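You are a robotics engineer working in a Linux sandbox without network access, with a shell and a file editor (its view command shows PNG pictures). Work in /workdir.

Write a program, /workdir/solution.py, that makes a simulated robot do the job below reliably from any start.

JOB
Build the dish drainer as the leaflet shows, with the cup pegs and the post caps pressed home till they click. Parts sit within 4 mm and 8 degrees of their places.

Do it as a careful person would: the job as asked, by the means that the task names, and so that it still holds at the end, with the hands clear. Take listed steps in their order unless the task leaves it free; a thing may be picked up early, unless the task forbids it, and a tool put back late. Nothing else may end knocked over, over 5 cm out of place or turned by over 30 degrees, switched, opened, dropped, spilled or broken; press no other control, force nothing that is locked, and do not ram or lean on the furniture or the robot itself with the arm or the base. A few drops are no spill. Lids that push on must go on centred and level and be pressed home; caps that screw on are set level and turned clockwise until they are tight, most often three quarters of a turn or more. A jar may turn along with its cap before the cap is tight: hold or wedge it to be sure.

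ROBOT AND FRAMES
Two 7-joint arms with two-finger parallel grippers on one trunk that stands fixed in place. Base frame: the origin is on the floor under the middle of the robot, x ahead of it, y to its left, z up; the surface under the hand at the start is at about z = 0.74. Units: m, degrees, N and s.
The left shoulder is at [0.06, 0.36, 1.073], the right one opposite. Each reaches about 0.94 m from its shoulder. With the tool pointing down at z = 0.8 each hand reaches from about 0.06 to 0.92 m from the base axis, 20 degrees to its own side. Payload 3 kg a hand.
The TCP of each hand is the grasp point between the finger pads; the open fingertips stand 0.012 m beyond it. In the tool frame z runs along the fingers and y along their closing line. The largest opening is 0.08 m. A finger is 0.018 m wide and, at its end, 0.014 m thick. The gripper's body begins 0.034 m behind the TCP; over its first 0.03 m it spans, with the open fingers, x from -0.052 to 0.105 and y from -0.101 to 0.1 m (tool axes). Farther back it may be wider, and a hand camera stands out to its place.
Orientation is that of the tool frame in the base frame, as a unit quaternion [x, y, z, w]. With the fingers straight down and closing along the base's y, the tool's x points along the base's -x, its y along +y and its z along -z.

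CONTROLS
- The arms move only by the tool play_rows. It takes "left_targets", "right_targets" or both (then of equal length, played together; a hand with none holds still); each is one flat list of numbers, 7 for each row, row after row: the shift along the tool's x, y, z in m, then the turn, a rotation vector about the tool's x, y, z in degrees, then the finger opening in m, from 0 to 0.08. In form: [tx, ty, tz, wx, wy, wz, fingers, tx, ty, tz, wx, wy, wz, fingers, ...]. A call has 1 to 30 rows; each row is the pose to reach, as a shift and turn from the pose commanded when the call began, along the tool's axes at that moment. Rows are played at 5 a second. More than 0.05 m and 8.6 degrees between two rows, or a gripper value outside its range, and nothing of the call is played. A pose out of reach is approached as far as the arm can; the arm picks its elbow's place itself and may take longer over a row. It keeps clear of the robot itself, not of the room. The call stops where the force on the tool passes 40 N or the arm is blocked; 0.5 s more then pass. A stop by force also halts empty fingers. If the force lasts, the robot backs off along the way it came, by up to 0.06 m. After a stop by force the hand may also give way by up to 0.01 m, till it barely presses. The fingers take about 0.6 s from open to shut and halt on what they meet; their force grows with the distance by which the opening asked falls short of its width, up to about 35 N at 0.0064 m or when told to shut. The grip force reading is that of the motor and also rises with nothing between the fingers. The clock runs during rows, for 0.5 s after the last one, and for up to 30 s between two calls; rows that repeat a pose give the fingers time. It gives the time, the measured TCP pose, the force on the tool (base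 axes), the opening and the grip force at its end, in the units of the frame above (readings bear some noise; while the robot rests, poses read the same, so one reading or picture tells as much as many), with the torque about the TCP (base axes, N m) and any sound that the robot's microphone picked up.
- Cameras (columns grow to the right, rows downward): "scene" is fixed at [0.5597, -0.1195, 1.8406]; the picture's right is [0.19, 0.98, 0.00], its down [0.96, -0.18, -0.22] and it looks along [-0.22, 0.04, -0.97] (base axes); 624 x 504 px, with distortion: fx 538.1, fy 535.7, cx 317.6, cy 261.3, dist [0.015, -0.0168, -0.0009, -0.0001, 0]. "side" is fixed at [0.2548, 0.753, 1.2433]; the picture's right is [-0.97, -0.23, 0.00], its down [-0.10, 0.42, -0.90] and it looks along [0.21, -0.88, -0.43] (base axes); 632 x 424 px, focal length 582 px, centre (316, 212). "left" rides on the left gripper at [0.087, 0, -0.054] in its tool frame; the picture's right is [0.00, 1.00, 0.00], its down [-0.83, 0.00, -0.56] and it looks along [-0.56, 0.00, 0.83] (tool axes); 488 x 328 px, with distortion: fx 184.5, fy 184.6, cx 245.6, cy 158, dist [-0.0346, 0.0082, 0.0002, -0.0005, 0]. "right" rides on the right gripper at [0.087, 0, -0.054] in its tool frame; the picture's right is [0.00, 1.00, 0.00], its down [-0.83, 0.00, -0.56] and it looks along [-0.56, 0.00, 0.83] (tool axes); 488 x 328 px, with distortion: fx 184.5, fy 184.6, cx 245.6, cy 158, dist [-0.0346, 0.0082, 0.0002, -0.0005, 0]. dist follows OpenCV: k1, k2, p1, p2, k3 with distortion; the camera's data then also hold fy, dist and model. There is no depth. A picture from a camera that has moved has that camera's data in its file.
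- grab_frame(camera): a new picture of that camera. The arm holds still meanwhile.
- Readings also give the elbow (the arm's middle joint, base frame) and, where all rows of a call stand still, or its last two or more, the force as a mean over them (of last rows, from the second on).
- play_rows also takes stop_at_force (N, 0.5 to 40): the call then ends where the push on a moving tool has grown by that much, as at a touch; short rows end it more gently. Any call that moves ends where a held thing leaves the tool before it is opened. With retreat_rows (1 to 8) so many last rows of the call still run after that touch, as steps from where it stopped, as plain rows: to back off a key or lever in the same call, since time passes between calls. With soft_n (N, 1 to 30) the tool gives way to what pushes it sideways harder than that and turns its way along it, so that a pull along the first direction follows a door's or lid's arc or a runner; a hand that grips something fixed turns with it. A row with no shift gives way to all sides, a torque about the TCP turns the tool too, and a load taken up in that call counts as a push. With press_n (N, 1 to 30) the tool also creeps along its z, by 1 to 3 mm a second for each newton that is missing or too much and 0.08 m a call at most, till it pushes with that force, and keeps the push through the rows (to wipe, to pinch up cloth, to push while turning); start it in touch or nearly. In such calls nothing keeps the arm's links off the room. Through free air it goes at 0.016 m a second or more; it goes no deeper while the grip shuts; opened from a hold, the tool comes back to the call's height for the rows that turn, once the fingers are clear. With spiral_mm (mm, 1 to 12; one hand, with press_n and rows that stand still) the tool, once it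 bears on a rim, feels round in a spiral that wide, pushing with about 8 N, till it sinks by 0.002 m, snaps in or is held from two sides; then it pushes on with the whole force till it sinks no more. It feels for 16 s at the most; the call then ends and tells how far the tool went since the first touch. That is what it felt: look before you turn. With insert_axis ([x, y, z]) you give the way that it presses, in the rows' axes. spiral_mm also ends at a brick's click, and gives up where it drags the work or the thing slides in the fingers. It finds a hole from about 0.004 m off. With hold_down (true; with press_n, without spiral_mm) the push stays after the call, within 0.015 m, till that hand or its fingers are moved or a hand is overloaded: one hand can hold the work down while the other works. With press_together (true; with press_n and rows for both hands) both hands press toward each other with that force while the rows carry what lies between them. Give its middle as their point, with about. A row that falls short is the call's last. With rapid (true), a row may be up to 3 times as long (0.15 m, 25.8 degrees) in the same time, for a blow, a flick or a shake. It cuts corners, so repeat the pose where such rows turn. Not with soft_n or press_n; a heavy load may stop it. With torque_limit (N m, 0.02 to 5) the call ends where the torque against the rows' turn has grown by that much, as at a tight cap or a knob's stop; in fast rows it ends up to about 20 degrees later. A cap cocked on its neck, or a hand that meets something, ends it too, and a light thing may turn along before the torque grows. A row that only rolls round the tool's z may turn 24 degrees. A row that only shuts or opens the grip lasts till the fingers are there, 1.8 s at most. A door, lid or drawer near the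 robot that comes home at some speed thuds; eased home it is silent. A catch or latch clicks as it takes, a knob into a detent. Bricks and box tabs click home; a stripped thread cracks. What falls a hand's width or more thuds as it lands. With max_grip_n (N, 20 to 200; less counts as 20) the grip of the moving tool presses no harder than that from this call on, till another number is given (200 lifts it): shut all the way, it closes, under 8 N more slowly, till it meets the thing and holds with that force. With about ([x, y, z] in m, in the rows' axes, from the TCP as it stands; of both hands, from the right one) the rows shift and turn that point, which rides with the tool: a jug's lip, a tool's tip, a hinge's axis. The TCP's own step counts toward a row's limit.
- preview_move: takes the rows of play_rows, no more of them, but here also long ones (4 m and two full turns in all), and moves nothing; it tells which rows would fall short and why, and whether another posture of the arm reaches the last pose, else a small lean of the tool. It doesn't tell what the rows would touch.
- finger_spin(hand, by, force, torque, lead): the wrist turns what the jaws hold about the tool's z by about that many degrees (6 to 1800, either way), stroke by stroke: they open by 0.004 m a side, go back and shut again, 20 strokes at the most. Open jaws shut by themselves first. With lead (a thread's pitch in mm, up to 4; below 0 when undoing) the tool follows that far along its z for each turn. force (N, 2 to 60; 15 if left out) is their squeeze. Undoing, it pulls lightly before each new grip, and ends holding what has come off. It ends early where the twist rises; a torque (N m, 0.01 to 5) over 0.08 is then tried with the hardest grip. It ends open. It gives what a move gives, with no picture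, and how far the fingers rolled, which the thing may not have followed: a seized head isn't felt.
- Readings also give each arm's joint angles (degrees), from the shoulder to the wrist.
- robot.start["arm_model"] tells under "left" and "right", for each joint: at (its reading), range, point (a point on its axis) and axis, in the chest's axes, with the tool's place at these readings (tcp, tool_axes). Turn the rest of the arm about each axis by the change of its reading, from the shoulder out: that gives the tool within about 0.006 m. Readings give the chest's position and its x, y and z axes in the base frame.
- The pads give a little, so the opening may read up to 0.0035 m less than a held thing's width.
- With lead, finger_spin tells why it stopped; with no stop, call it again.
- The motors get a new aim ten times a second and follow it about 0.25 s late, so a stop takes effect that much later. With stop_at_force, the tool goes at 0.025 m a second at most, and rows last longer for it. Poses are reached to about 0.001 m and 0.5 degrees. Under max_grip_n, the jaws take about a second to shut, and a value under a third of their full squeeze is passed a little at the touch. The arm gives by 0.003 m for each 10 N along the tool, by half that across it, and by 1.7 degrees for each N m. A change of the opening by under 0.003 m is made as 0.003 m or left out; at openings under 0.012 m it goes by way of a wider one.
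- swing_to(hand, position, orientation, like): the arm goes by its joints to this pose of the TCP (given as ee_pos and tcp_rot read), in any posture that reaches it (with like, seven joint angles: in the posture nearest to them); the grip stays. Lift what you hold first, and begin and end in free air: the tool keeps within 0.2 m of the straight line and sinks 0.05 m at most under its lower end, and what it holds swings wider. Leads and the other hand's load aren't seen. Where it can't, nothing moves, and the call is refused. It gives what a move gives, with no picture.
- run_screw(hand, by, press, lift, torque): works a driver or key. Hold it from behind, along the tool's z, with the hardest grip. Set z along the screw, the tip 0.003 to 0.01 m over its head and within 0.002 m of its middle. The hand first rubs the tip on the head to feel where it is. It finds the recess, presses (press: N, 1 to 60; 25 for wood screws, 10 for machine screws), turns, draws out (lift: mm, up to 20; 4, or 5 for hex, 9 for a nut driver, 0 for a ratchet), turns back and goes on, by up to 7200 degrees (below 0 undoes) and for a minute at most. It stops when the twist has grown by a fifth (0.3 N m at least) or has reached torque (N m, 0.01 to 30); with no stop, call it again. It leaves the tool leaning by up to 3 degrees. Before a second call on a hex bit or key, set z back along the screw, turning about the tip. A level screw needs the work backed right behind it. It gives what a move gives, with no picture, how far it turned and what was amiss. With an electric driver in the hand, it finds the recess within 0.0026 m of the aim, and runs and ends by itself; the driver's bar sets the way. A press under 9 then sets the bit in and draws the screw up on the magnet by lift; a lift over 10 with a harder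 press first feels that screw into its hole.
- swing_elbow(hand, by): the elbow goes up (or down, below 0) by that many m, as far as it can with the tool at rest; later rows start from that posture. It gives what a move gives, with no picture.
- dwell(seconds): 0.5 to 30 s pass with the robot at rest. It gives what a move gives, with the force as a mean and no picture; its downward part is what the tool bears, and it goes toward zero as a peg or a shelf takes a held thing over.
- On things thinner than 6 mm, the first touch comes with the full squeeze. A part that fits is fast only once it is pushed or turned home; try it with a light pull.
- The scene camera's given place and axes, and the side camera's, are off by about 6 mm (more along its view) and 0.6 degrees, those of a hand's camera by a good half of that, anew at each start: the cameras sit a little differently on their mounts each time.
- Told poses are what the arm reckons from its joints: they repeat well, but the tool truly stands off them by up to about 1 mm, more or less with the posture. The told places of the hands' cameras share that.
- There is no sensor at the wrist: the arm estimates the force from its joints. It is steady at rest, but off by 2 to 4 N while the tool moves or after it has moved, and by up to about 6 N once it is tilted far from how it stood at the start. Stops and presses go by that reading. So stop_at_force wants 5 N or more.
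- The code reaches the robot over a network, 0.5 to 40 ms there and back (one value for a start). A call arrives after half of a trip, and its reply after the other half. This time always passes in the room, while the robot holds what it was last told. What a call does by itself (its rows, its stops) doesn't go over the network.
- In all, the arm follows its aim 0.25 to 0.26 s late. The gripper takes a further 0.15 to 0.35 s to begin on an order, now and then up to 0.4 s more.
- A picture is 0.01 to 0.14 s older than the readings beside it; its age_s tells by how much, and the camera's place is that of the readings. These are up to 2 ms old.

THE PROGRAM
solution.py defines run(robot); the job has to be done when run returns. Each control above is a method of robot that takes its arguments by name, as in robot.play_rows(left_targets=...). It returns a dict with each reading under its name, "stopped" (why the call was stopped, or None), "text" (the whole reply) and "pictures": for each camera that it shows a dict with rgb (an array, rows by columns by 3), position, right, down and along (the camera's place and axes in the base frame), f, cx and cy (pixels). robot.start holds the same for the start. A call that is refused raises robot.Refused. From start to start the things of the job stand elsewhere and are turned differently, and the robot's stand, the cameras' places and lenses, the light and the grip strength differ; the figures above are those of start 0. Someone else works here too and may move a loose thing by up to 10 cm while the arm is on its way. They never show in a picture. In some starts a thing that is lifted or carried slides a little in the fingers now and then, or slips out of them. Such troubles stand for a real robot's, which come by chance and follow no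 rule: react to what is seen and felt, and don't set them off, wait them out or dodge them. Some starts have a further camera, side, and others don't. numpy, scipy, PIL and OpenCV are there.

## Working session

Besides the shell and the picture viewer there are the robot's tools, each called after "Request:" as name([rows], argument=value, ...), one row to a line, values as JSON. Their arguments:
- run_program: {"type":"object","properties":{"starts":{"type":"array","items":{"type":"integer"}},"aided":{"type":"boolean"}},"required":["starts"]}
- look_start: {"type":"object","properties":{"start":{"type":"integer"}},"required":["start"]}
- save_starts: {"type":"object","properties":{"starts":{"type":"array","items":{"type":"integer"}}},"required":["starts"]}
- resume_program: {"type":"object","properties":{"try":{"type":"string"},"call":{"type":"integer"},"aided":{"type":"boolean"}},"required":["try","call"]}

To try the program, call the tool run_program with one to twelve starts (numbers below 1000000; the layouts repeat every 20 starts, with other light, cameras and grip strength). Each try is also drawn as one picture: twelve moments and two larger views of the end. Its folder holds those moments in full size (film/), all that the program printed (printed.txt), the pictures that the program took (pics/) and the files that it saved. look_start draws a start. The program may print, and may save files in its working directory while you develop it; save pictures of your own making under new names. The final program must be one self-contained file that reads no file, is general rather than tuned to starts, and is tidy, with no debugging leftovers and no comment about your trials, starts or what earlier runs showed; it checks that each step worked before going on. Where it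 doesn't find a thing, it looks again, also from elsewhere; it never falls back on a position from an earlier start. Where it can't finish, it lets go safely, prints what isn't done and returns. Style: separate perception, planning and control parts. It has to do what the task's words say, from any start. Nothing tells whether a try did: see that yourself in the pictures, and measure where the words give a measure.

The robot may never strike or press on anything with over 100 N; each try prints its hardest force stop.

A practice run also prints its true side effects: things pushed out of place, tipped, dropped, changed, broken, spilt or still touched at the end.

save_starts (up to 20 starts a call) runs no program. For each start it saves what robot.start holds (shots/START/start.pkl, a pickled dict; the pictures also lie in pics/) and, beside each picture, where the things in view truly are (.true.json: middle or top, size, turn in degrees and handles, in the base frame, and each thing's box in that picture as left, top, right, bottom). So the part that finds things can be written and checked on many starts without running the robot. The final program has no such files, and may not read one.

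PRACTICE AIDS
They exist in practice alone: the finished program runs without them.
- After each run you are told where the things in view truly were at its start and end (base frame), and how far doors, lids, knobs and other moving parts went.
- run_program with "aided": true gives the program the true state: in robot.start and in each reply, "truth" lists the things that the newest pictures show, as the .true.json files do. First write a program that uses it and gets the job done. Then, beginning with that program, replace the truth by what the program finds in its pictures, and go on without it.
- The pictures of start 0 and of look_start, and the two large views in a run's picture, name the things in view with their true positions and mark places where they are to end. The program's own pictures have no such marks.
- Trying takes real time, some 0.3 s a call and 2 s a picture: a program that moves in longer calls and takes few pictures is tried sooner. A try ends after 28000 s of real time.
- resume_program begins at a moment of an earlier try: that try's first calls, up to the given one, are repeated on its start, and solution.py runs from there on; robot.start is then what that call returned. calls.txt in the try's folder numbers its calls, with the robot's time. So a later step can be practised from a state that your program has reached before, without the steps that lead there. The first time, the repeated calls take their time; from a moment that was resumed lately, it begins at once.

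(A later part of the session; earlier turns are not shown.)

Request:
run_program(starts=[80,81,82,83,84,85,86,87,88,89,90,91])

```text
start 80: the program ran to its end; ended at 814 s after 483 calls; force stops 0; side effects: none; picture: runs/050_start80/film.png
truly, at the start (base frame, m): drainer base middle [0.497, -0.105, 0.755], turned -91.0 degrees; plate hoop middle [0.516, -0.351, 0.791], turned -90.0 degrees; corner post middle [0.536, 0.269, 0.809], turned -90.0 degrees; plate hoop middle [0.516, -0.397, 0.791], turned -90.0 degrees; corner post middle [0.536, 0.223, 0.809], turned -90.0 degrees; plate hoop middle [0.516, -0.443, 0.791], turned -90.0 degrees; corner post middle [0.536, 0.177, 0.809], turned -90.0 degrees; plate hoop middle [0.516, -0.489, 0.791], turned -90.0 degrees; corner post middle [0.536, 0.131, 0.809], turned -90.0 degrees; cutlery pot middle [0.367, -0.387, 0.79], turned -129.0 degrees; side rail middle [0.293, -0.209, 0.747], turned -87.0 degrees; cutlery pot middle [0.418, -0.504, 0.79], turned 91.0 degrees; side rail middle [0.338, -0.111, 0.747], turned -91.0 degrees; cup peg middle [0.466, 0.269, 0.792], turned -90.0 degrees; post cap middle [0.371, 0.18, 0.749], turned -102.0 degrees; cup peg middle [0.466, 0.223, 0.792], turned -90.0 degrees
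truly, at the end (base frame, m): drainer base middle [0.498, -0.105, 0.755], turned -91.0 degrees; plate hoop middle [0.501, 0.035, 0.797], turned -91.0 degrees; corner post middle [0.419, 0.062, 0.816], turned -106.0 degrees; plate hoop middle [0.5, 0.001, 0.797], turned -91.0 degrees; corner post middle [0.412, -0.268, 0.816], turned -151.0 degrees; plate hoop middle [0.499, -0.033, 0.797], turned -91.0 degrees; corner post middle [0.583, 0.058, 0.816], turned -136.0 degrees; plate hoop middle [0.499, -0.067, 0.797], turned -91.0 degrees; corner post middle [0.576, -0.271, 0.816], turned -151.0 degrees; cutlery pot middle [0.53, -0.231, 0.8], turned -115.0 degrees; side rail middle [0.416, -0.102, 0.862], turned -91.0 degrees; cutlery pot middle [0.46, -0.23, 0.8], turned -165.0 degrees; side rail middle [0.58, -0.107, 0.862], turned -91.0 degrees; cup peg middle [0.46, -0.108, 0.799], turned -106.0 degrees; post cap middle [0.583, 0.058, 0.878], turned -169.0 degrees; cup peg middle [0.459, -0.166, 0.799], turned -107.0 degrees

start 81: the program ran to its end; ended at 845 s after 499 calls; force stops 0; side effects: none; picture: runs/050_start81/film.png
truly, at the start (base frame, m): drainer base middle [0.498, -0.256, 0.755], turned -96.0 degrees; plate hoop middle [0.516, -0.501, 0.791], turned -90.0 degrees; corner post middle [0.536, 0.119, 0.809], turned -90.0 degrees; plate hoop middle [0.516, -0.547, 0.791], turned -90.0 degrees; corner post middle [0.536, 0.073, 0.809], turned -90.0 degrees; plate hoop middle [0.516, -0.593, 0.791], turned -90.0 degrees; corner post middle [0.536, 0.027, 0.809], turned -90.0 degrees; plate hoop middle [0.516, -0.639, 0.791], turned -90.0 degrees; corner post middle [0.536, -0.019, 0.809], turned -90.0 degrees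; cutlery pot middle [0.402, -0.552, 0.79], turned -57.0 degrees; side rail middle [0.301, -0.244, 0.747], turned -85.0 degrees; cutlery pot middle [0.314, -0.611, 0.79], turned 3.0 degrees; side rail middle [0.353, -0.26, 0.747], turned -90.0 degrees; cup peg middle [0.466, 0.119, 0.792], turned -90.0 degrees; post cap middle [0.357, 0.069, 0.749], turned 150.0 degrees; cup peg middle [0.466, 0.073, 0.792], turned -90.0 degrees
truly, at the end (base frame, m): drainer base middle [0.498, -0.256, 0.755], turned -96.0 degrees; plate hoop middle [0.508, -0.151, 0.797], turned -95.0 degrees; corner post middle [0.401, -0.412, 0.816], turned -155.0 degrees; plate hoop middle [0.505, -0.183, 0.797], turned -95.0 degrees; corner post middle [0.433, -0.084, 0.816], turned -95.0 degrees; plate hoop middle [0.502, -0.218, 0.797], turned -95.0 degrees; corner post middle [0.596, -0.1, 0.816], turned -140.0 degrees; plate hoop middle [0.512, -0.114, 0.797], turned -96.0 degrees; corner post middle [0.564, -0.428, 0.816], turned -152.0 degrees; cutlery pot middle [0.52, -0.385, 0.8], turned -32.0 degrees; side rail middle [0.417, -0.248, 0.862], turned -95.0 degrees; cutlery pot middle [0.452, -0.379, 0.8], turned -3.0 degrees; side rail middle [0.58, -0.263, 0.862], turned -96.0 degrees; cup peg middle [0.46, -0.257, 0.799], turned -96.0 degrees; post cap middle [0.564, -0.428, 0.878], turned -163.0 degrees; cup peg middle [0.455, -0.314, 0.799], turned -96.0 degrees

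start 82: the program ran to its end; ended at 1036 s after 599 calls; force stops 1, the hardest at 42 N; side effects: none; picture: runs/050_start82/film.png
truly, at the start (base frame, m): drainer base middle [0.5, -0.155, 0.755], turned -85.0 degrees; plate hoop middle [0.516, -0.401, 0.791], turned -90.0 degrees; corner post middle [0.536, 0.219, 0.809], turned -90.0 degrees; plate hoop middle [0.516, -0.447, 0.791], turned -90.0 degrees; corner post middle [0.536, 0.173, 0.809], turned -90.0 degrees; plate hoop middle [0.516, -0.493, 0.791], turned -90.0 degrees; corner post middle [0.536, 0.127, 0.809], turned -90.0 degrees; plate hoop middle [0.516, -0.539, 0.791], turned -90.0 degrees; corner post middle [0.536, 0.081, 0.809], turned -90.0 degrees; cutlery pot middle [0.379, -0.404, 0.79], turned 0.0 degrees; side rail middle [0.29, -0.201, 0.747], turned -95.0 degrees; cutlery pot middle [0.648, -0.465, 0.79], turned 160.0 degrees; side rail middle [0.355, -0.139, 0.747], turned -89.0 degrees; cup peg middle [0.466, 0.219, 0.792], turned -90.0 degrees; post cap middle [0.369, 0.093, 0.749], turned -127.0 degrees; cup peg middle [0.466, 0.173, 0.792], turned -90.0 degrees
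truly, at the end (base frame, m): drainer base middle [0.5, -0.155, 0.755], turned -85.0 degrees; plate hoop middle [0.488, -0.013, 0.797], turned -85.0 degrees; corner post middle [0.404, 0.002, 0.816], turned -99.0 degrees; plate hoop middle [0.491, -0.05, 0.797], turned -85.0 degrees; corner post middle [0.432, -0.326, 0.816], turned -139.0 degrees; plate hoop middle [0.493, -0.081, 0.797], turned -85.0 degrees; corner post middle [0.567, 0.016, 0.816], turned -39.0 degrees; plate hoop middle [0.497, -0.117, 0.797], turned -85.0 degrees; corner post middle [0.595, -0.312, 0.816], turned -144.0 degrees; cutlery pot middle [0.477, -0.284, 0.8], turned -9.0 degrees; side rail middle [0.418, -0.162, 0.862], turned -85.0 degrees; cutlery pot middle [0.544, -0.278, 0.8], turned 180.0 degrees; side rail middle [0.581, -0.148, 0.862], turned -85.0 degrees; cup peg middle [0.463, -0.163, 0.799], turned -100.0 degrees; post cap middle [0.567, 0.016, 0.878], turned -145.0 degrees; cup peg middle [0.467, -0.22, 0.799], turned -114.0 degrees

start 83: the program ran to its end; ended at 1617 s after 543 calls; force stops 0; side effects: dr hoop1 is still touched; picture: runs/050_start83/film.png
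truly, at the start (base frame, m): drainer base middle [0.535, -0.078, 0.755], turned -92.0 degrees; plate hoop middle [0.566, -0.301, 0.791], turned -90.0 degrees; corner post middle [0.586, 0.319, 0.809], turned -90.0 degrees; plate hoop middle [0.566, -0.347, 0.791], turned -90.0 degrees; corner post middle [0.586, 0.273, 0.809], turned -90.0 degrees; plate hoop middle [0.566, -0.393, 0.791], turned -90.0 degrees; corner post middle [0.586, 0.227, 0.809], turned -90.0 degrees; plate hoop middle [0.566, -0.439, 0.791], turned -90.0 degrees; corner post middle [0.586, 0.181, 0.809], turned -90.0 degrees; cutlery pot middle [0.418, -0.371, 0.79], turned -70.0 degrees; side rail middle [0.331, -0.141, 0.747], turned -89.0 degrees; cutlery pot middle [0.408, -0.451, 0.79], turned -4.0 degrees; side rail middle [0.39, -0.053, 0.747], turned -94.0 degrees; cup peg middle [0.516, 0.319, 0.792], turned -90.0 degrees; post cap middle [0.441, 0.169, 0.749], turned 51.0 degrees; cup peg middle [0.516, 0.273, 0.792], turned -90.0 degrees
truly, at the end (base frame, m): drainer base middle [0.535, -0.078, 0.755], turned -92.0 degrees; plate hoop middle [0.541, 0.064, 0.797], turned -92.0 degrees; corner post middle [0.586, 0.319, 0.809], turned -90.0 degrees; plate hoop middle [0.382, -0.584, 0.995], turned -35.0 degrees; corner post middle [0.586, 0.273, 0.809], turned -90.0 degrees; plate hoop middle [0.566, -0.393, 0.791], turned -90.0 degrees; corner post middle [0.586, 0.227, 0.809], turned -90.0 degrees; plate hoop middle [0.566, -0.439, 0.791], turned -90.0 degrees; corner post middle [0.586, 0.181, 0.809], turned -90.0 degrees; cutlery pot middle [0.418, -0.371, 0.79], turned -70.0 degrees; side rail middle [0.331, -0.141, 0.747], turned -89.0 degrees; cutlery pot middle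 [0.408, -0.451, 0.79], turned -4.0 degrees; side rail middle [0.38, -0.052, 0.747], turned -94.0 degrees; cup peg middle [0.516, 0.319, 0.792], turned -90.0 degrees; post cap middle [0.441, 0.169, 0.749], turned 51.0 degrees; cup peg middle [0.516, 0.273, 0.792], turned -90.0 degrees
Gave up: too many steps went wrong.
Not fitted: 3 x plate hoop.
Not fitted: 4 x cup peg.
Not fitted: 2 x cutlery pot.
Not fitted: 4 x corner post.
Not fitted: 2 x side rail.
Not fitted: 4 x post cap.

start 84: the program ran to its end; ended at 1720 s after 743 calls; force stops 0; side effects: none; picture: runs/050_start84/film.png
truly, at the start (base frame, m): drainer base middle [0.514, -0.183, 0.755], turned -91.0 degrees; plate hoop middle [0.516, -0.401, 0.791], turned -90.0 degrees; corner post middle [0.536, 0.219, 0.809], turned -90.0 degrees; plate hoop middle [0.516, -0.447, 0.791], turned -90.0 degrees; corner post middle [0.536, 0.173, 0.809], turned -90.0 degrees; plate hoop middle [0.516, -0.493, 0.791], turned -90.0 degrees; corner post middle [0.536, 0.127, 0.809], turned -90.0 degrees; plate hoop middle [0.516, -0.539, 0.791], turned -90.0 degrees; corner post middle [0.536, 0.081, 0.809], turned -90.0 degrees; cutlery pot middle [0.354, -0.404, 0.79], turned 86.0 degrees; side rail middle [0.295, -0.224, 0.747], turned -91.0 degrees; cutlery pot middle [0.32, -0.498, 0.79], turned 68.0 degrees; side rail middle [0.341, -0.115, 0.747], turned -89.0 degrees; cup peg middle [0.466, 0.219, 0.792], turned -90.0 degrees; post cap middle [0.408, 0.106, 0.749], turned -18.0 degrees; cup peg middle [0.466, 0.173, 0.792], turned -90.0 degrees
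truly, at the end (base frame, m): drainer base middle [0.514, -0.183, 0.755], turned -91.0 degrees; plate hoop middle [0.516, -0.04, 0.797], turned -91.0 degrees; corner post middle [0.434, -0.017, 0.816], turned -105.0 degrees; plate hoop middle [0.515, -0.077, 0.797], turned -91.0 degrees; corner post middle [0.43, -0.347, 0.816], turned -151.0 degrees; plate hoop middle [0.515, -0.111, 0.797], turned -91.0 degrees; corner post middle [0.598, -0.019, 0.816], turned -136.0 degrees; plate hoop middle [0.514, -0.145, 0.797], turned -91.0 degrees; corner post middle [0.594, -0.349, 0.816], turned -150.0 degrees; cutlery pot middle [0.547, -0.31, 0.8], turned 114.0 degrees; side rail middle [0.432, -0.181, 0.862], turned -91.0 degrees; cutlery pot middle [0.478, -0.309, 0.8], turned 159.0 degrees; side rail middle [0.595, -0.184, 0.862], turned -91.0 degrees; cup peg middle [0.476, -0.187, 0.799], turned -106.0 degrees; post cap middle [0.594, -0.349, 0.878], turned 11.0 degrees; cup peg middle [0.475, -0.245, 0.799], turned -105.0 degrees

start 85: the program ran to its end; ended at 1587 s after 572 calls; force stops 0; side effects: dr hoop1 is still touched; picture: runs/050_start85/film.png
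truly, at the start (base frame, m): drainer base middle [0.495, -0.157, 0.755], turned -89.0 degrees; plate hoop middle [0.516, -0.401, 0.791], turned -90.0 degrees; corner post middle [0.536, 0.219, 0.809], turned -90.0 degrees; plate hoop middle [0.516, -0.447, 0.791], turned -90.0 degrees; corner post middle [0.536, 0.173, 0.809], turned -90.0 degrees; plate hoop middle [0.516, -0.493, 0.791], turned -90.0 degrees; corner post middle [0.536, 0.127, 0.809], turned -90.0 degrees; plate hoop middle [0.516, -0.539, 0.791], turned -90.0 degrees; corner post middle [0.536, 0.081, 0.809], turned -90.0 degrees; cutlery pot middle [0.301, -0.445, 0.79], turned 20.0 degrees; side rail middle [0.299, -0.054, 0.747], turned -86.0 degrees; cutlery pot middle [0.315, -0.531, 0.79], turned 174.0 degrees; side rail middle [0.358, -0.129, 0.747], turned -88.0 degrees; cup peg middle [0.466, 0.219, 0.792], turned -90.0 degrees; post cap middle [0.392, 0.255, 0.749], turned 79.0 degrees; cup peg middle [0.466, 0.173, 0.792], turned -90.0 degrees
truly, at the end (base frame, m): drainer base middle [0.495, -0.157, 0.755], turned -89.0 degrees; plate hoop middle [0.493, -0.015, 0.797], turned -89.0 degrees; corner post middle [0.536, 0.219, 0.809], turned -90.0 degrees; plate hoop middle [0.376, 0.699, 1.017], turned -165.0 degrees; corner post middle [0.536, 0.173, 0.809], turned -90.0 degrees; plate hoop middle [0.516, -0.493, 0.791], turned -90.0 degrees; corner post middle [0.536, 0.127, 0.809], turned -90.0 degrees; plate hoop middle [0.516, -0.539, 0.791], turned -90.0 degrees; corner post middle [0.536, 0.081, 0.809], turned -90.0 degrees; cutlery pot middle [0.301, -0.445, 0.79], turned 20.0 degrees; side rail middle [0.293, -0.056, 0.747], turned -89.0 degrees; cutlery pot middle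 [0.315, -0.531, 0.79], turned 174.0 degrees; side rail middle [0.336, -0.13, 0.747], turned -88.0 degrees; cup peg middle [0.466, 0.219, 0.792], turned -90.0 degrees; post cap middle [0.392, 0.255, 0.749], turned 79.0 degrees; cup peg middle [0.466, 0.173, 0.792], turned -90.0 degrees
Gave up: too many steps went wrong.
Not fitted: 3 x plate hoop.
Not fitted: 4 x cup peg.
Not fitted: 2 x cutlery pot.
Not fitted: 4 x corner post.
Not fitted: 2 x side rail.
Not fitted: 4 x post cap.

start 86: the program ran to its end; ended at 963 s after 555 calls; force stops 0; side effects: none; picture: runs/050_start86/film.png
truly, at the start (base frame, m): drainer base middle [0.487, -0.127, 0.755], turned -92.0 degrees; plate hoop middle [0.516, -0.351, 0.791], turned -90.0 degrees; corner post middle [0.536, 0.269, 0.809], turned -90.0 degrees; plate hoop middle [0.516, -0.397, 0.791], turned -90.0 degrees; corner post middle [0.536, 0.223, 0.809], turned -90.0 degrees; plate hoop middle [0.516, -0.443, 0.791], turned -90.0 degrees; corner post middle [0.536, 0.177, 0.809], turned -90.0 degrees; plate hoop middle [0.516, -0.489, 0.791], turned -90.0 degrees; corner post middle [0.536, 0.131, 0.809], turned -90.0 degrees; cutlery pot middle [0.309, -0.422, 0.79], turned 168.0 degrees; side rail middle [0.285, -0.133, 0.747], turned -86.0 degrees; cutlery pot middle [0.353, -0.523, 0.79], turned -119.0 degrees; side rail middle [0.347, -0.086, 0.747], turned -88.0 degrees; cup peg middle [0.466, 0.269, 0.792], turned -90.0 degrees; post cap middle [0.362, 0.304, 0.749], turned 38.0 degrees; cup peg middle [0.466, 0.223, 0.792], turned -90.0 degrees
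truly, at the end (base frame, m): drainer base middle [0.487, -0.127, 0.755], turned -92.0 degrees; plate hoop middle [0.491, 0.016, 0.797], turned -92.0 degrees; corner post middle [0.41, 0.04, 0.816], turned -106.0 degrees; plate hoop middle [0.49, -0.021, 0.797], turned -92.0 degrees; corner post middle [0.401, -0.289, 0.816], turned -151.0 degrees; plate hoop middle [0.49, -0.055, 0.797], turned -92.0 degrees; corner post middle [0.574, 0.036, 0.816], turned -137.0 degrees; plate hoop middle [0.488, -0.089, 0.797], turned -92.0 degrees; corner post middle [0.565, -0.294, 0.816], turned -149.0 degrees; cutlery pot middle [0.449, -0.252, 0.8], turned 48.0 degrees; side rail middle [0.569, -0.13, 0.862], turned -91.0 degrees; cutlery pot middle [0.518, -0.253, 0.8], turned -91.0 degrees; side rail middle [0.406, -0.125, 0.862], turned -92.0 degrees; cup peg middle [0.45, -0.13, 0.799], turned -106.0 degrees; post cap middle [0.574, 0.036, 0.878], turned 89.0 degrees; cup peg middle [0.448, -0.188, 0.799], turned -107.0 degrees

start 87: the program ran to its end; ended at 833 s after 491 calls; force stops 0; side effects: none; picture: runs/050_start87/film.png
truly, at the start (base frame, m): drainer base middle [0.497, -0.096, 0.755], turned -85.0 degrees; plate hoop middle [0.516, -0.351, 0.791], turned -90.0 degrees; corner post middle [0.536, 0.269, 0.809], turned -90.0 degrees; plate hoop middle [0.516, -0.397, 0.791], turned -90.0 degrees; corner post middle [0.536, 0.223, 0.809], turned -90.0 degrees; plate hoop middle [0.516, -0.443, 0.791], turned -90.0 degrees; corner post middle [0.536, 0.177, 0.809], turned -90.0 degrees; plate hoop middle [0.516, -0.489, 0.791], turned -90.0 degrees; corner post middle [0.536, 0.131, 0.809], turned -90.0 degrees;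 cutlery pot middle [0.403, -0.408, 0.79], turned -88.0 degrees; side rail middle [0.311, -0.085, 0.747], turned -92.0 degrees; cutlery pot middle [0.355, -0.49, 0.79], turned 128.0 degrees; side rail middle [0.353, -0.11, 0.747], turned -90.0 degrees; cup peg middle [0.466, 0.269, 0.792], turned -90.0 degrees; post cap middle [0.362, 0.132, 0.749], turned -160.0 degrees; cup peg middle [0.466, 0.223, 0.792], turned -90.0 degrees
truly, at the end (base frame, m): drainer base middle [0.497, -0.096, 0.755], turned -85.0 degrees; plate hoop middle [0.484, 0.043, 0.797], turned -85.0 degrees; corner post middle [0.4, 0.06, 0.816], turned -99.0 degrees; plate hoop middle [0.487, 0.009, 0.797], turned -85.0 degrees; corner post middle [0.431, -0.268, 0.816], turned -143.0 degrees; plate hoop middle [0.49, -0.025, 0.797], turned -84.0 degrees; corner post middle [0.563, 0.076, 0.816], turned -129.0 degrees; plate hoop middle [0.493, -0.059, 0.797], turned -84.0 degrees; corner post middle [0.594, -0.253, 0.816], turned -144.0 degrees; cutlery pot middle [0.543, -0.219, 0.8], turned -68.0 degrees; side rail middle [0.578, -0.089, 0.862], turned -85.0 degrees; cutlery pot middle [0.476, -0.225, 0.8], turned 133.0 degrees; side rail middle [0.415, -0.104, 0.862], turned -84.0 degrees; cup peg middle [0.46, -0.104, 0.799], turned -100.0 degrees; post cap middle [0.431, -0.268, 0.878], turned -179.0 degrees; cup peg middle [0.465, -0.162, 0.799], turned -114.0 degrees

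start 88: the program ran to its end; ended at 2327 s after 1027 calls; force stops 1, the hardest at 40 N; side effects: none; picture: runs/050_start88/film.png
truly, at the start (base frame, m): drainer base middle [0.598, -0.052, 0.755], turned -95.0 degrees; plate hoop middle [0.616, -0.301, 0.791], turned -90.0 degrees; corner post middle [0.636, 0.319, 0.809], turned -90.0 degrees; plate hoop middle [0.616, -0.347, 0.791], turned -90.0 degrees; corner post middle [0.636, 0.273, 0.809], turned -90.0 degrees; plate hoop middle [0.616, -0.393, 0.791], turned -90.0 degrees; corner post middle [0.636, 0.227, 0.809], turned -90.0 degrees; plate hoop middle [0.616, -0.439, 0.791], turned -90.0 degrees; corner post middle [0.636, 0.181, 0.809], turned -90.0 degrees; cutlery pot middle [0.459, -0.339, 0.79], turned 56.0 degrees; side rail middle [0.381, -0.108, 0.747], turned -92.0 degrees; cutlery pot middle [0.387, -0.466, 0.79], turned 61.0 degrees; side rail middle [0.432, -0.003, 0.747], turned -92.0 degrees; cup peg middle [0.566, 0.319, 0.792], turned -90.0 degrees; post cap middle [0.735, 0.219, 0.749], turned 127.0 degrees; cup peg middle [0.566, 0.273, 0.792], turned -90.0 degrees
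truly, at the end (base frame, m): drainer base middle [0.598, -0.052, 0.755], turned -95.0 degrees; plate hoop middle [0.611, 0.09, 0.797], turned -95.0 degrees; corner post middle [0.531, 0.119, 0.816], turned -96.0 degrees; plate hoop middle [0.608, 0.056, 0.797], turned 85.0 degrees; corner post middle [0.502, -0.209, 0.816], turned -155.0 degrees; plate hoop middle [0.604, 0.019, 0.797], turned -95.0 degrees; corner post middle [0.695, 0.105, 0.816], turned -35.0 degrees; plate hoop middle [0.601, -0.015, 0.797], turned -95.0 degrees; corner post middle [0.666, -0.224, 0.816], turned -107.0 degrees; cutlery pot middle [0.622, -0.181, 0.8], turned 66.0 degrees; side rail middle [0.517, -0.045, 0.862], turned -95.0 degrees; cutlery pot middle [0.554, -0.175, 0.8], turned 161.0 degrees; side rail middle [0.68, -0.06, 0.862], turned -95.0 degrees; cup peg middle [0.56, -0.053, 0.799], turned -111.0 degrees; post cap middle [0.502, -0.209, 0.878], turned 102.0 degrees; cup peg middle [0.556, -0.111, 0.799], turned -110.0 degrees

start 89: the program ran to its end; ended at 921 s after 522 calls; force stops 0; side effects: none; picture: runs/050_start89/film.png
truly, at the start (base frame, m): drainer base middle [0.527, -0.247, 0.755], turned -92.0 degrees; plate hoop middle [0.566, -0.451, 0.791], turned -90.0 degrees; corner post middle [0.586, 0.169, 0.809], turned -90.0 degrees; plate hoop middle [0.566, -0.497, 0.791], turned -90.0 degrees; corner post middle [0.586, 0.123, 0.809], turned -90.0 degrees; plate hoop middle [0.566, -0.543, 0.791], turned -90.0 degrees; corner post middle [0.586, 0.077, 0.809], turned -90.0 degrees; plate hoop middle [0.566, -0.589, 0.791], turned -90.0 degrees; corner post middle [0.586, 0.031, 0.809], turned -90.0 degrees;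 cutlery pot middle [0.456, -0.523, 0.79], turned 112.0 degrees; side rail middle [0.339, -0.159, 0.747], turned -94.0 degrees; cutlery pot middle [0.35, -0.485, 0.79], turned -176.0 degrees; side rail middle [0.392, -0.24, 0.747], turned 88.0 degrees; cup peg middle [0.516, 0.169, 0.792], turned -90.0 degrees; post cap middle [0.411, 0.166, 0.749], turned 157.0 degrees; cup peg middle [0.516, 0.123, 0.792], turned -90.0 degrees
truly, at the end (base frame, m): drainer base middle [0.527, -0.247, 0.755], turned -92.0 degrees; plate hoop middle [0.531, -0.107, 0.797], turned -92.0 degrees; corner post middle [0.45, -0.079, 0.816], turned -107.0 degrees; plate hoop middle [0.53, -0.141, 0.797], turned -92.0 degrees; corner post middle [0.44, -0.41, 0.816], turned -150.0 degrees; plate hoop middle [0.529, -0.175, 0.797], turned -92.0 degrees; corner post middle [0.614, -0.084, 0.816], turned -135.0 degrees; plate hoop middle [0.528, -0.209, 0.797], turned -92.0 degrees; corner post middle [0.604, -0.414, 0.816], turned -151.0 degrees; cutlery pot middle [0.558, -0.373, 0.8], turned 125.0 degrees; side rail middle [0.609, -0.25, 0.862], turned -92.0 degrees; cutlery pot middle [0.489, -0.372, 0.8], turned -178.0 degrees; side rail middle [0.446, -0.244, 0.862], turned 88.0 degrees; cup peg middle [0.49, -0.25, 0.799], turned -92.0 degrees; post cap middle [0.614, -0.084, 0.878], turned -154.0 degrees; cup peg middle [0.488, -0.308, 0.799], turned -92.0 degrees

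start 90: the program ran to its end; ended at 876 s after 508 calls; force stops 0; side effects: none; picture: runs/050_start90/film.png
truly, at the start (base frame, m): drainer base middle [0.551, -0.161, 0.755], turned -86.0 degrees; plate hoop middle [0.566, -0.401, 0.791], turned -90.0 degrees; corner post middle [0.586, 0.219, 0.809], turned -90.0 degrees; plate hoop middle [0.566, -0.447, 0.791], turned -90.0 degrees; corner post middle [0.586, 0.173, 0.809], turned -90.0 degrees; plate hoop middle [0.566, -0.493, 0.791], turned -90.0 degrees; corner post middle [0.586, 0.127, 0.809], turned -90.0 degrees; plate hoop middle [0.566, -0.539, 0.791], turned -90.0 degrees; corner post middle [0.586, 0.081, 0.809], turned -90.0 degrees; cutlery pot middle [0.393, -0.445, 0.79], turned -44.0 degrees; side rail middle [0.364, -0.169, 0.747], turned -90.0 degrees; cutlery pot middle [0.362, -0.568, 0.79], turned 151.0 degrees; side rail middle [0.403, -0.16, 0.747], turned -90.0 degrees; cup peg middle [0.516, 0.219, 0.792], turned -90.0 degrees; post cap middle [0.317, -0.097, 0.749], turned 142.0 degrees; cup peg middle [0.516, 0.173, 0.792], turned -90.0 degrees
truly, at the end (base frame, m): drainer base middle [0.551, -0.161, 0.755], turned -86.0 degrees; plate hoop middle [0.542, -0.021, 0.797], turned -86.0 degrees; corner post middle [0.459, -0.001, 0.816], turned -101.0 degrees; plate hoop middle [0.544, -0.055, 0.797], turned -86.0 degrees; corner post middle [0.479, -0.33, 0.816], turned -146.0 degrees; plate hoop middle [0.546, -0.089, 0.797], turned -86.0 degrees; corner post middle [0.622, 0.009, 0.816], turned -41.0 degrees; plate hoop middle [0.548, -0.121, 0.797], turned -86.0 degrees; corner post middle [0.643, -0.32, 0.816], turned -145.0 degrees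; cutlery pot middle [0.593, -0.284, 0.8], turned -25.0 degrees; side rail middle [0.633, -0.155, 0.862], turned -86.0 degrees; cutlery pot middle [0.525, -0.289, 0.8], turned 154.0 degrees; side rail middle [0.468, -0.165, 0.862], turned -86.0 degrees; cup peg middle [0.514, -0.167, 0.799], turned -102.0 degrees; post cap middle [0.643, -0.32, 0.878], turned 61.0 degrees; cup peg middle [0.517, -0.225, 0.799], turned -102.0 degrees

start 91: the program ran to its end; ended at 991 s after 544 calls; force stops 0; side effects: none; picture: runs/050_start91/film.png
truly, at the start (base frame, m): drainer base middle [0.537, -0.199, 0.755], turned -89.0 degrees; plate hoop middle [0.566, -0.451, 0.791], turned -90.0 degrees; corner post middle [0.586, 0.169, 0.809], turned -90.0 degrees; plate hoop middle [0.566, -0.497, 0.791], turned -90.0 degrees; corner post middle [0.586, 0.123, 0.809], turned -90.0 degrees; plate hoop middle [0.566, -0.543, 0.791], turned -90.0 degrees; corner post middle [0.586, 0.077, 0.809], turned -90.0 degrees; plate hoop middle [0.566, -0.589, 0.791], turned -90.0 degrees; corner post middle [0.586, 0.031, 0.809], turned -90.0 degrees; cutlery pot middle [0.426, -0.461, 0.79], turned 171.0 degrees; side rail middle [0.354, -0.197, 0.747], turned -90.0 degrees; cutlery pot middle [0.354, -0.598, 0.79], turned 170.0 degrees; side rail middle [0.399, -0.228, 0.747], turned -89.0 degrees; cup peg middle [0.516, 0.169, 0.792], turned -90.0 degrees; post cap middle [0.42, 0.028, 0.749], turned -106.0 degrees; cup peg middle [0.516, 0.123, 0.792], turned -90.0 degrees
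truly, at the end (base frame, m): drainer base middle [0.537, -0.199, 0.755], turned -89.0 degrees; plate hoop middle [0.534, -0.056, 0.797], turned -89.0 degrees; corner post middle [0.452, -0.035, 0.816], turned -104.0 degrees; plate hoop middle [0.535, -0.092, 0.797], turned -89.0 degrees; corner post middle [0.458, -0.365, 0.816], turned -149.0 degrees; plate hoop middle [0.535, -0.127, 0.797], turned -89.0 degrees; corner post middle [0.615, -0.032, 0.816], turned -45.0 degrees; plate hoop middle [0.536, -0.16, 0.797], turned -89.0 degrees; corner post middle [0.622, -0.362, 0.816], turned -149.0 degrees; cutlery pot middle [0.573, -0.324, 0.8], turned -172.0 degrees; side rail middle [0.619, -0.197, 0.862], turned -89.0 degrees; cutlery pot middle [0.505, -0.326, 0.8], turned 161.0 degrees; side rail middle [0.455, -0.2, 0.862], turned -89.0 degrees; cup peg middle [0.499, -0.204, 0.799], turned -89.0 degrees; post cap middle [0.458, -0.365, 0.878], turned -120.0 degrees; cup peg middle [0.5, -0.262, 0.799], turned -106.0 degrees
```

```bash
cd /workdir && cat runs/050_start83/printed.txt; ls runs/050_start83 runs/050_start83/pics | head -100; head -150 runs/050_start83/calls.txt | cut -c1-220
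```

```text
Gave up: too many steps went wrong.
Not fitted: 3 x plate hoop.
Not fitted: 4 x cup peg.
Not fitted: 2 x cutlery pot.
Not fitted: 4 x corner post.
Not fitted: 2 x side rail.
Not fitted: 4 x post cap.
runs/050_start83:
calls.txt
film
film.png
pics
printed.txt
solution.py

runs/050_start83/pics:
000_left.json
000_left.png
000_right.json
000_right.png
000_scene.json
000_scene.png
000_side.json
000_side.png
006_scene.json
006_scene.png
009_left.json
009_left.png
011_left.json
011_left.png
014_left.json
014_left.png
016_left.json
016_left.png
019_left.json
019_left.png
022_left.json
022_left.png
024_left.json
024_left.png
028_right.json
028_right.png
031_right.json
031_right.png
033_right.json
033_right.png
035_right.json
035_right.png
038_right.json
038_right.png
041_right.json
041_right.png
043_right.json
043_right.png
047_left.json
047_left.png
049_left.json
049_left.png
052_left.json
052_left.png
054_left.json
054_left.png
057_left.json
057_left.png
062_right.json
062_right.png
064_right.json
064_right.png
067_right.json
067_right.png
071_right.json
071_right.png
081_right.json
081_right.png
084_right.json
084_right.png
088_right.json
088_right.png
092_right.json
092_right.png
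094_right.json
094_right.png
097_right.json
097_right.png
101_right.json
101_right.png
103_right.json
103_right.png
105_right.json
105_right.png
108_right.json
108_right.png
112_right.json
112_right.png
118_right.json
118_right.png
121_right.json
121_right.png
123_right.json
123_right.png
125_right.json
125_right.png
127_right.json
127_right.png
131_left.json
131_left.png
133_left.json
1 1.5 s play_rows
2 2.6 s play_rows
3 5.6 s play_rows
4 9.1 s play_rows
5 9.2 s grab_frame
6 15.2 s play_rows
7 15.3 s grab_frame
8 20.0 s play_rows
9 20.0 s grab_frame
10 22.8 s play_rows
11 22.8 s grab_frame
12 24.6 s play_rows
13 24.6 s grab_frame
14 28.2 s play_rows
15 28.2 s grab_frame
16 35.6 s play_rows
17 35.6 s grab_frame
18 37.8 s play_rows
19 37.8 s grab_frame
20 41.0 s play_rows
21 45.0 s play_rows
22 45.0 s grab_frame
23 49.7 s play_rows
24 49.7 s grab_frame
25 52.5 s play_rows
26 52.5 s grab_frame
27 54.3 s play_rows
28 54.3 s grab_frame
29 57.9 s play_rows
30 57.9 s grab_frame
31 65.4 s play_rows
32 65.4 s grab_frame
33 67.6 s play_rows
34 67.6 s grab_frame
35 85.7 s play_rows
36 88.7 s play_rows
37 88.8 s grab_frame
38 90.7 s play_rows
39 90.8 s grab_frame
40 92.9 s play_rows
41 93.0 s grab_frame
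42 95.3 s play_rows
43 95.3 s grab_frame
44 98.1 s play_rows
45 98.1 s grab_frame
46 103.4 s play_rows
47 109.5 s play_rows
48 109.5 s grab_frame
49 111.3 s play_rows
50 111.3 s grab_frame
51 118.6 s play_rows
52 118.7 s grab_frame
53 120.5 s play_rows
54 122.8 s play_rows
55 124.3 s play_rows
56 124.4 s grab_frame
57 125.8 s play_rows
58 127.1 s play_rows
59 128.6 s play_rows
60 132.0 s play_rows
61 133.5 s play_rows
62 134.9 s play_rows
63 140.2 s play_rows
64 140.3 s grab_frame
65 145.7 s play_rows
66 145.7 s grab_frame
67 146.7 s play_rows
68 149.5 s play_rows
69 151.0 s play_rows
70 151.1 s grab_frame
71 152.4 s play_rows
72 156.6 s play_rows
73 156.6 s grab_frame
74 158.6 s play_rows
75 158.7 s grab_frame
76 159.9 s play_rows
77 164.2 s play_rows
78 164.2 s grab_frame
79 166.0 s play_rows
80 167.2 s play_rows
81 167.2 s grab_frame
82 168.4 s play_rows
83 168.4 s grab_frame
84 173.1 s play_rows
85 173.2 s grab_frame
86 178.7 s play_rows
87 178.7 s grab_frame
88 179.7 s play_rows
89 182.5 s play_rows
90 184.0 s play_rows
91 184.1 s grab_frame
92 185.4 s play_rows
93 188.8 s play_rows
94 194.0 s play_rows
95 198.6 s play_rows
96 198.6 s grab_frame
97 200.6 s play_rows
98 200.6 s grab_frame
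99 202.6 s play_rows
100 202.6 s grab_frame
101 205.0 s play_rows
102 205.0 s grab_frame
103 207.0 s play_rows
104 207.0 s grab_frame
105 235.8 s play_rows
106 240.9 s play_rows
107 241.0 s grab_frame
108 242.5 s play_rows
109 242.6 s grab_frame
110 244.1 s play_rows
111 244.2 s grab_frame
112 245.9 s play_rows
113 246.0 s grab_frame
114 247.5 s play_rows
115 247.6 s grab_frame
116 267.6 s play_rows
117 272.2 s play_rows
118 272.2 s grab_frame
119 274.0 s play_rows
120 274.0 s grab_frame
121 275.8 s play_rows
122 275.8 s grab_frame
123 278.0 s play_rows
124 278.0 s grab_frame
125 279.8 s play_rows
126 279.8 s grab_frame
127 289.1 s play_rows
128 289.1 s grab_frame
129 290.7 s play_rows
130 290.7 s grab_frame
131 292.1 s play_rows
132 296.9 s play_rows
133 296.9 s grab_frame
134 297.9 s play_rows
135 300.1 s play_rows
136 301.6 s play_rows
137 304.6 s play_rows
138 306.5 s play_rows
139 309.9 s play_rows
140 315.8 s play_rows
141 316.8 s play_rows
142 319.1 s play_rows
143 320.1 s play_rows
144 322.4 s play_rows
145 323.3 s play_rows
146 325.7 s play_rows
147 326.6 s play_rows
148 334.4 s play_rows
149 335.3 s play_rows
150 336.1 s play_rows
```

View /workdir/runs/050_start83/film.png

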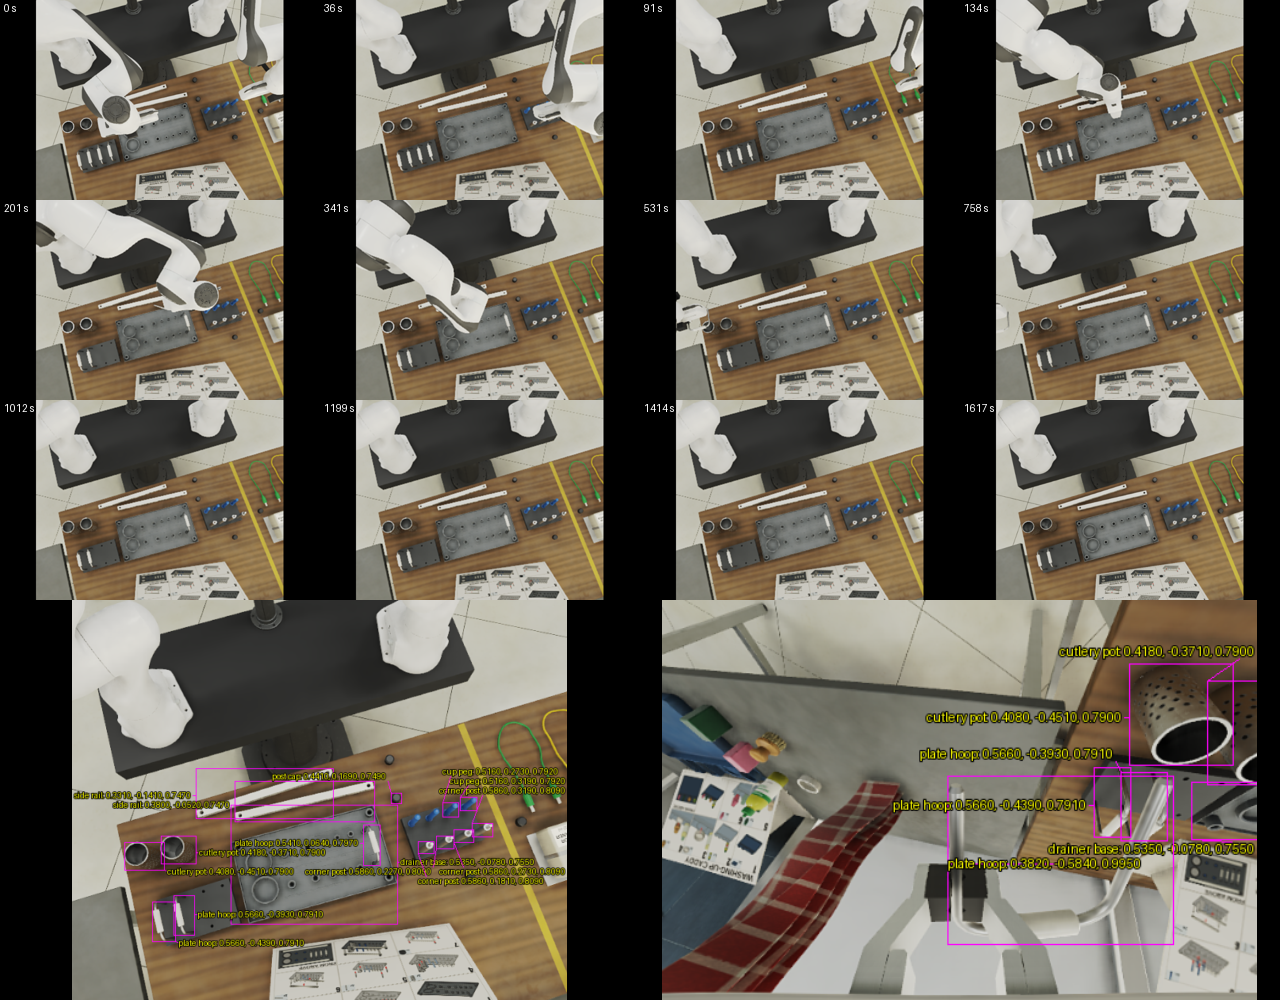

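View /workdir/runs/050_start85/film.png

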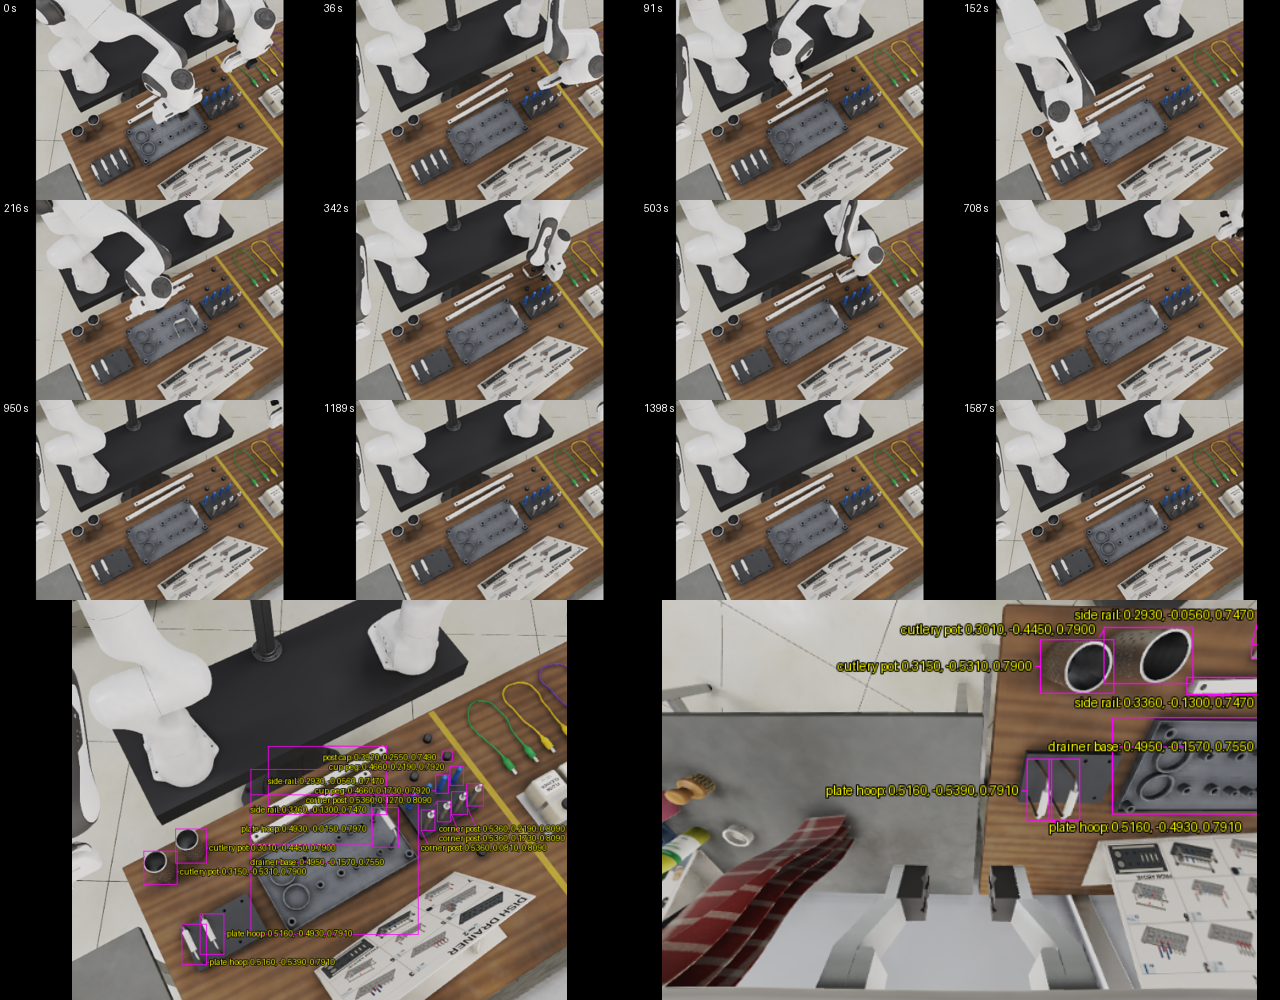

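```bash
cd /workdir && sed -n 130,215p runs/050_start83/calls.txt | tr '\n' ';'; echo; ls runs/050_start83/pics/*.png | xargs -n1 basename | tr '\n' ' ' | cut -c1-2500; echo; echo;  ls runs/050_start85/pics/*.png | xargs -n1 basename | tr '\n' ' ' | cut -c1-2500; ls dev
```

```text
130 290.7 s grab_frame;131 292.1 s play_rows;132 296.9 s play_rows;133 296.9 s grab_frame;134 297.9 s play_rows;135 300.1 s play_rows;136 301.6 s play_rows;137 304.6 s play_rows;138 306.5 s play_rows;139 309.9 s play_rows;140 315.8 s play_rows;141 316.8 s play_rows;142 319.1 s play_rows;143 320.1 s play_rows;144 322.4 s play_rows;145 323.3 s play_rows;146 325.7 s play_rows;147 326.6 s play_rows;148 334.4 s play_rows;149 335.3 s play_rows;150 336.1 s play_rows;151 341.4 s play_rows;152 342.4 s play_rows;153 344.8 s play_rows;154 345.8 s play_rows;155 348.2 s play_rows;156 349.1 s play_rows;157 351.5 s play_rows;158 352.5 s play_rows;159 356.5 s play_rows;160 357.3 s play_rows;161 358.1 s play_rows;162 361.9 s play_rows;163 362.9 s play_rows;164 365.5 s play_rows;165 366.4 s play_rows;166 369.0 s play_rows;167 370.0 s play_rows;168 372.6 s play_rows;169 373.5 s play_rows;170 377.4 s play_rows;171 378.3 s play_rows;172 379.1 s play_rows;173 383.0 s play_rows;174 383.9 s play_rows;175 386.4 s play_rows;176 387.4 s play_rows;177 390.2 s play_rows;178 391.2 s play_rows;179 394.0 s play_rows;180 394.9 s play_rows;181 398.8 s play_rows;182 400.5 s play_rows;183 401.3 s play_rows;184 406.5 s play_rows;185 407.4 s play_rows;186 410.4 s play_rows;187 411.3 s play_rows;188 414.2 s play_rows;189 415.2 s play_rows;190 417.8 s play_rows;191 418.7 s play_rows;192 422.4 s play_rows;193 423.2 s play_rows;194 423.9 s play_rows;195 428.4 s play_rows;196 429.6 s play_rows;197 432.2 s play_rows;198 433.2 s play_rows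;199 435.8 s play_rows;200 436.8 s play_rows;201 439.4 s play_rows;202 440.4 s play_rows;203 444.3 s play_rows;204 445.4 s play_rows;205 446.1 s play_rows;206 450.5 s play_rows;207 451.4 s play_rows;208 454.0 s play_rows;209 455.0 s play_rows;210 457.5 s play_rows;211 458.5 s play_rows;212 461.0 s play_rows;213 461.9 s play_rows;214 466.1 s play_rows;215 467.6 s play_rows;
000_left.png 000_right.png 000_scene.png 000_side.png 006_scene.png 009_left.png 011_left.png 014_left.png 016_left.png 019_left.png 022_left.png 024_left.png 028_right.png 031_right.png 033_right.png 035_right.png 038_right.png 041_right.png 043_right.png 047_left.png 049_left.png 052_left.png 054_left.png 057_left.png 062_right.png 064_right.png 067_right.png 071_right.png 081_right.png 084_right.png 088_right.png 092_right.png 094_right.png 097_right.png 101_right.png 103_right.png 105_right.png 108_right.png 112_right.png 118_right.png 121_right.png 123_right.png 125_right.png 127_right.png 131_left.png 133_left.png 135_left.png 137_left.png 139_left.png 143_right.png 145_right.png 147_right.png 149_right.png 151_right.png 154_right.png 156_right.png 159_right.png 


000_left.png 000_right.png 000_scene.png 000_side.png 006_scene.png 009_left.png 011_left.png 014_left.png 016_left.png 019_left.png 022_left.png 024_left.png 028_right.png 031_right.png 033_right.png 035_right.png 038_right.png 041_right.png 043_right.png 048_left.png 050_left.png 053_left.png 057_left.png 067_left.png 070_left.png 073_left.png 077_left.png 089_right.png 091_right.png 096_right.png 099_right.png 102_right.png 105_right.png 108_right.png 111_right.png 113_right.png 115_right.png 120_right.png 126_right.png 128_right.png 130_right.png 132_right.png 135_right.png 138_right.png 140_right.png 142_right.png 144_right.png 146_right.png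 149_right.png 151_right.png 153_right.png 155_right.png 157_right.png 161_left.png 163_left.png 166_left.png 175_right.png 177_right.png 180_right.png 191_left.png 193_left.png 195_left.png 197_left.png 200_left.png 204_left.png 206_left.png 208_left.png 210_left.png 212_left.png 216_right.png 218_right.png 220_right.png 222_right.png 224_right.png 226_right.png 228_right.png 232_right.png 245_left.png 247_left.png 249_left.png 251_left.png 253_left.png 256_left.png 258_left.png 260_left.png 262_left.png 264_left.png 267_left.png 269_left.png 272_left.png 
ba0.py
brief.py
build.py
cal.pkl
e.sh
e1.py
e2.py
e3.py
e4.py
ends.py
ev.py
exp.py
explib.py
f0.pkl
f1.pkl
f10.pkl
f11.pkl
f14.pkl
f15.pkl
f16.pkl
f17.pkl
f18.pkl
f19.pkl
f4.pkl
f5.pkl
f6.pkl
f7.pkl
f8.pkl
f9.pkl
final_a.py
final_b.py
h_040_start201.pkl
h_040_start202.pkl
lib.py
lint.py
log.txt
mont.py
o1.txt
o2.txt
old
old10
old11
old12
old13
old2
old3
old4
old5
old6
old7
old8
old9
ov0.py
p0_head.py
p1_models.py
p2_perception.py
p3_world.py
p4_plan.py
p5_control.py
p6_job.py
p7_debug.py
s0.pkl
s1.pkl
s10.pkl
s11.pkl
s12.pkl
s13.pkl
s14.pkl
s15.pkl
s16.pkl
s17.pkl
s18.pkl
s19.pkl
s2.pkl
s20.pkl
s21.pkl
s22.pkl
s23.pkl
s24.pkl
s25.pkl
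s26.pkl
s27.pkl
s28.pkl
s29.pkl
s3.pkl
s30.pkl
s4.pkl
s5.pkl
s6.pkl
s7.pkl
s8.pkl
s9.pkl
slips.py
sub.py
sv.py
t1.py
t10.py
t11.py
t12.py
t13.py
t14.py
t15.py
t16.py
t16b.py
t17.py
t18.py
t19.py
t2.py
t20.py
t21.py
t22.py
t23.py
t24.py
t25.py
t26.py
t27.py
t28.py
t29.py
t3.py
t30.py
t31.py
t32.py
t33.py
t34.py
t35.py
t36.py
t37.py
t38.py
t39.py
t4.py
t40.py
t41.py
t42.py
t43.py
t44.py
t45.py
t46.py
t47.py
t48.py
t49.py
t5.py
t50.py
t51.py
t6.py
t7.py
t8.py
t9.py
vis0.py
w0.pkl
w1.pkl
w2.pkl
w3.pkl
w4.pkl
w5.pkl
w6.pkl
w7.pkl
w8.pkl
w9.pkl
x0.npy
x1.py
x2.py
x3.py
x4.py
x5.py
xp.py
```

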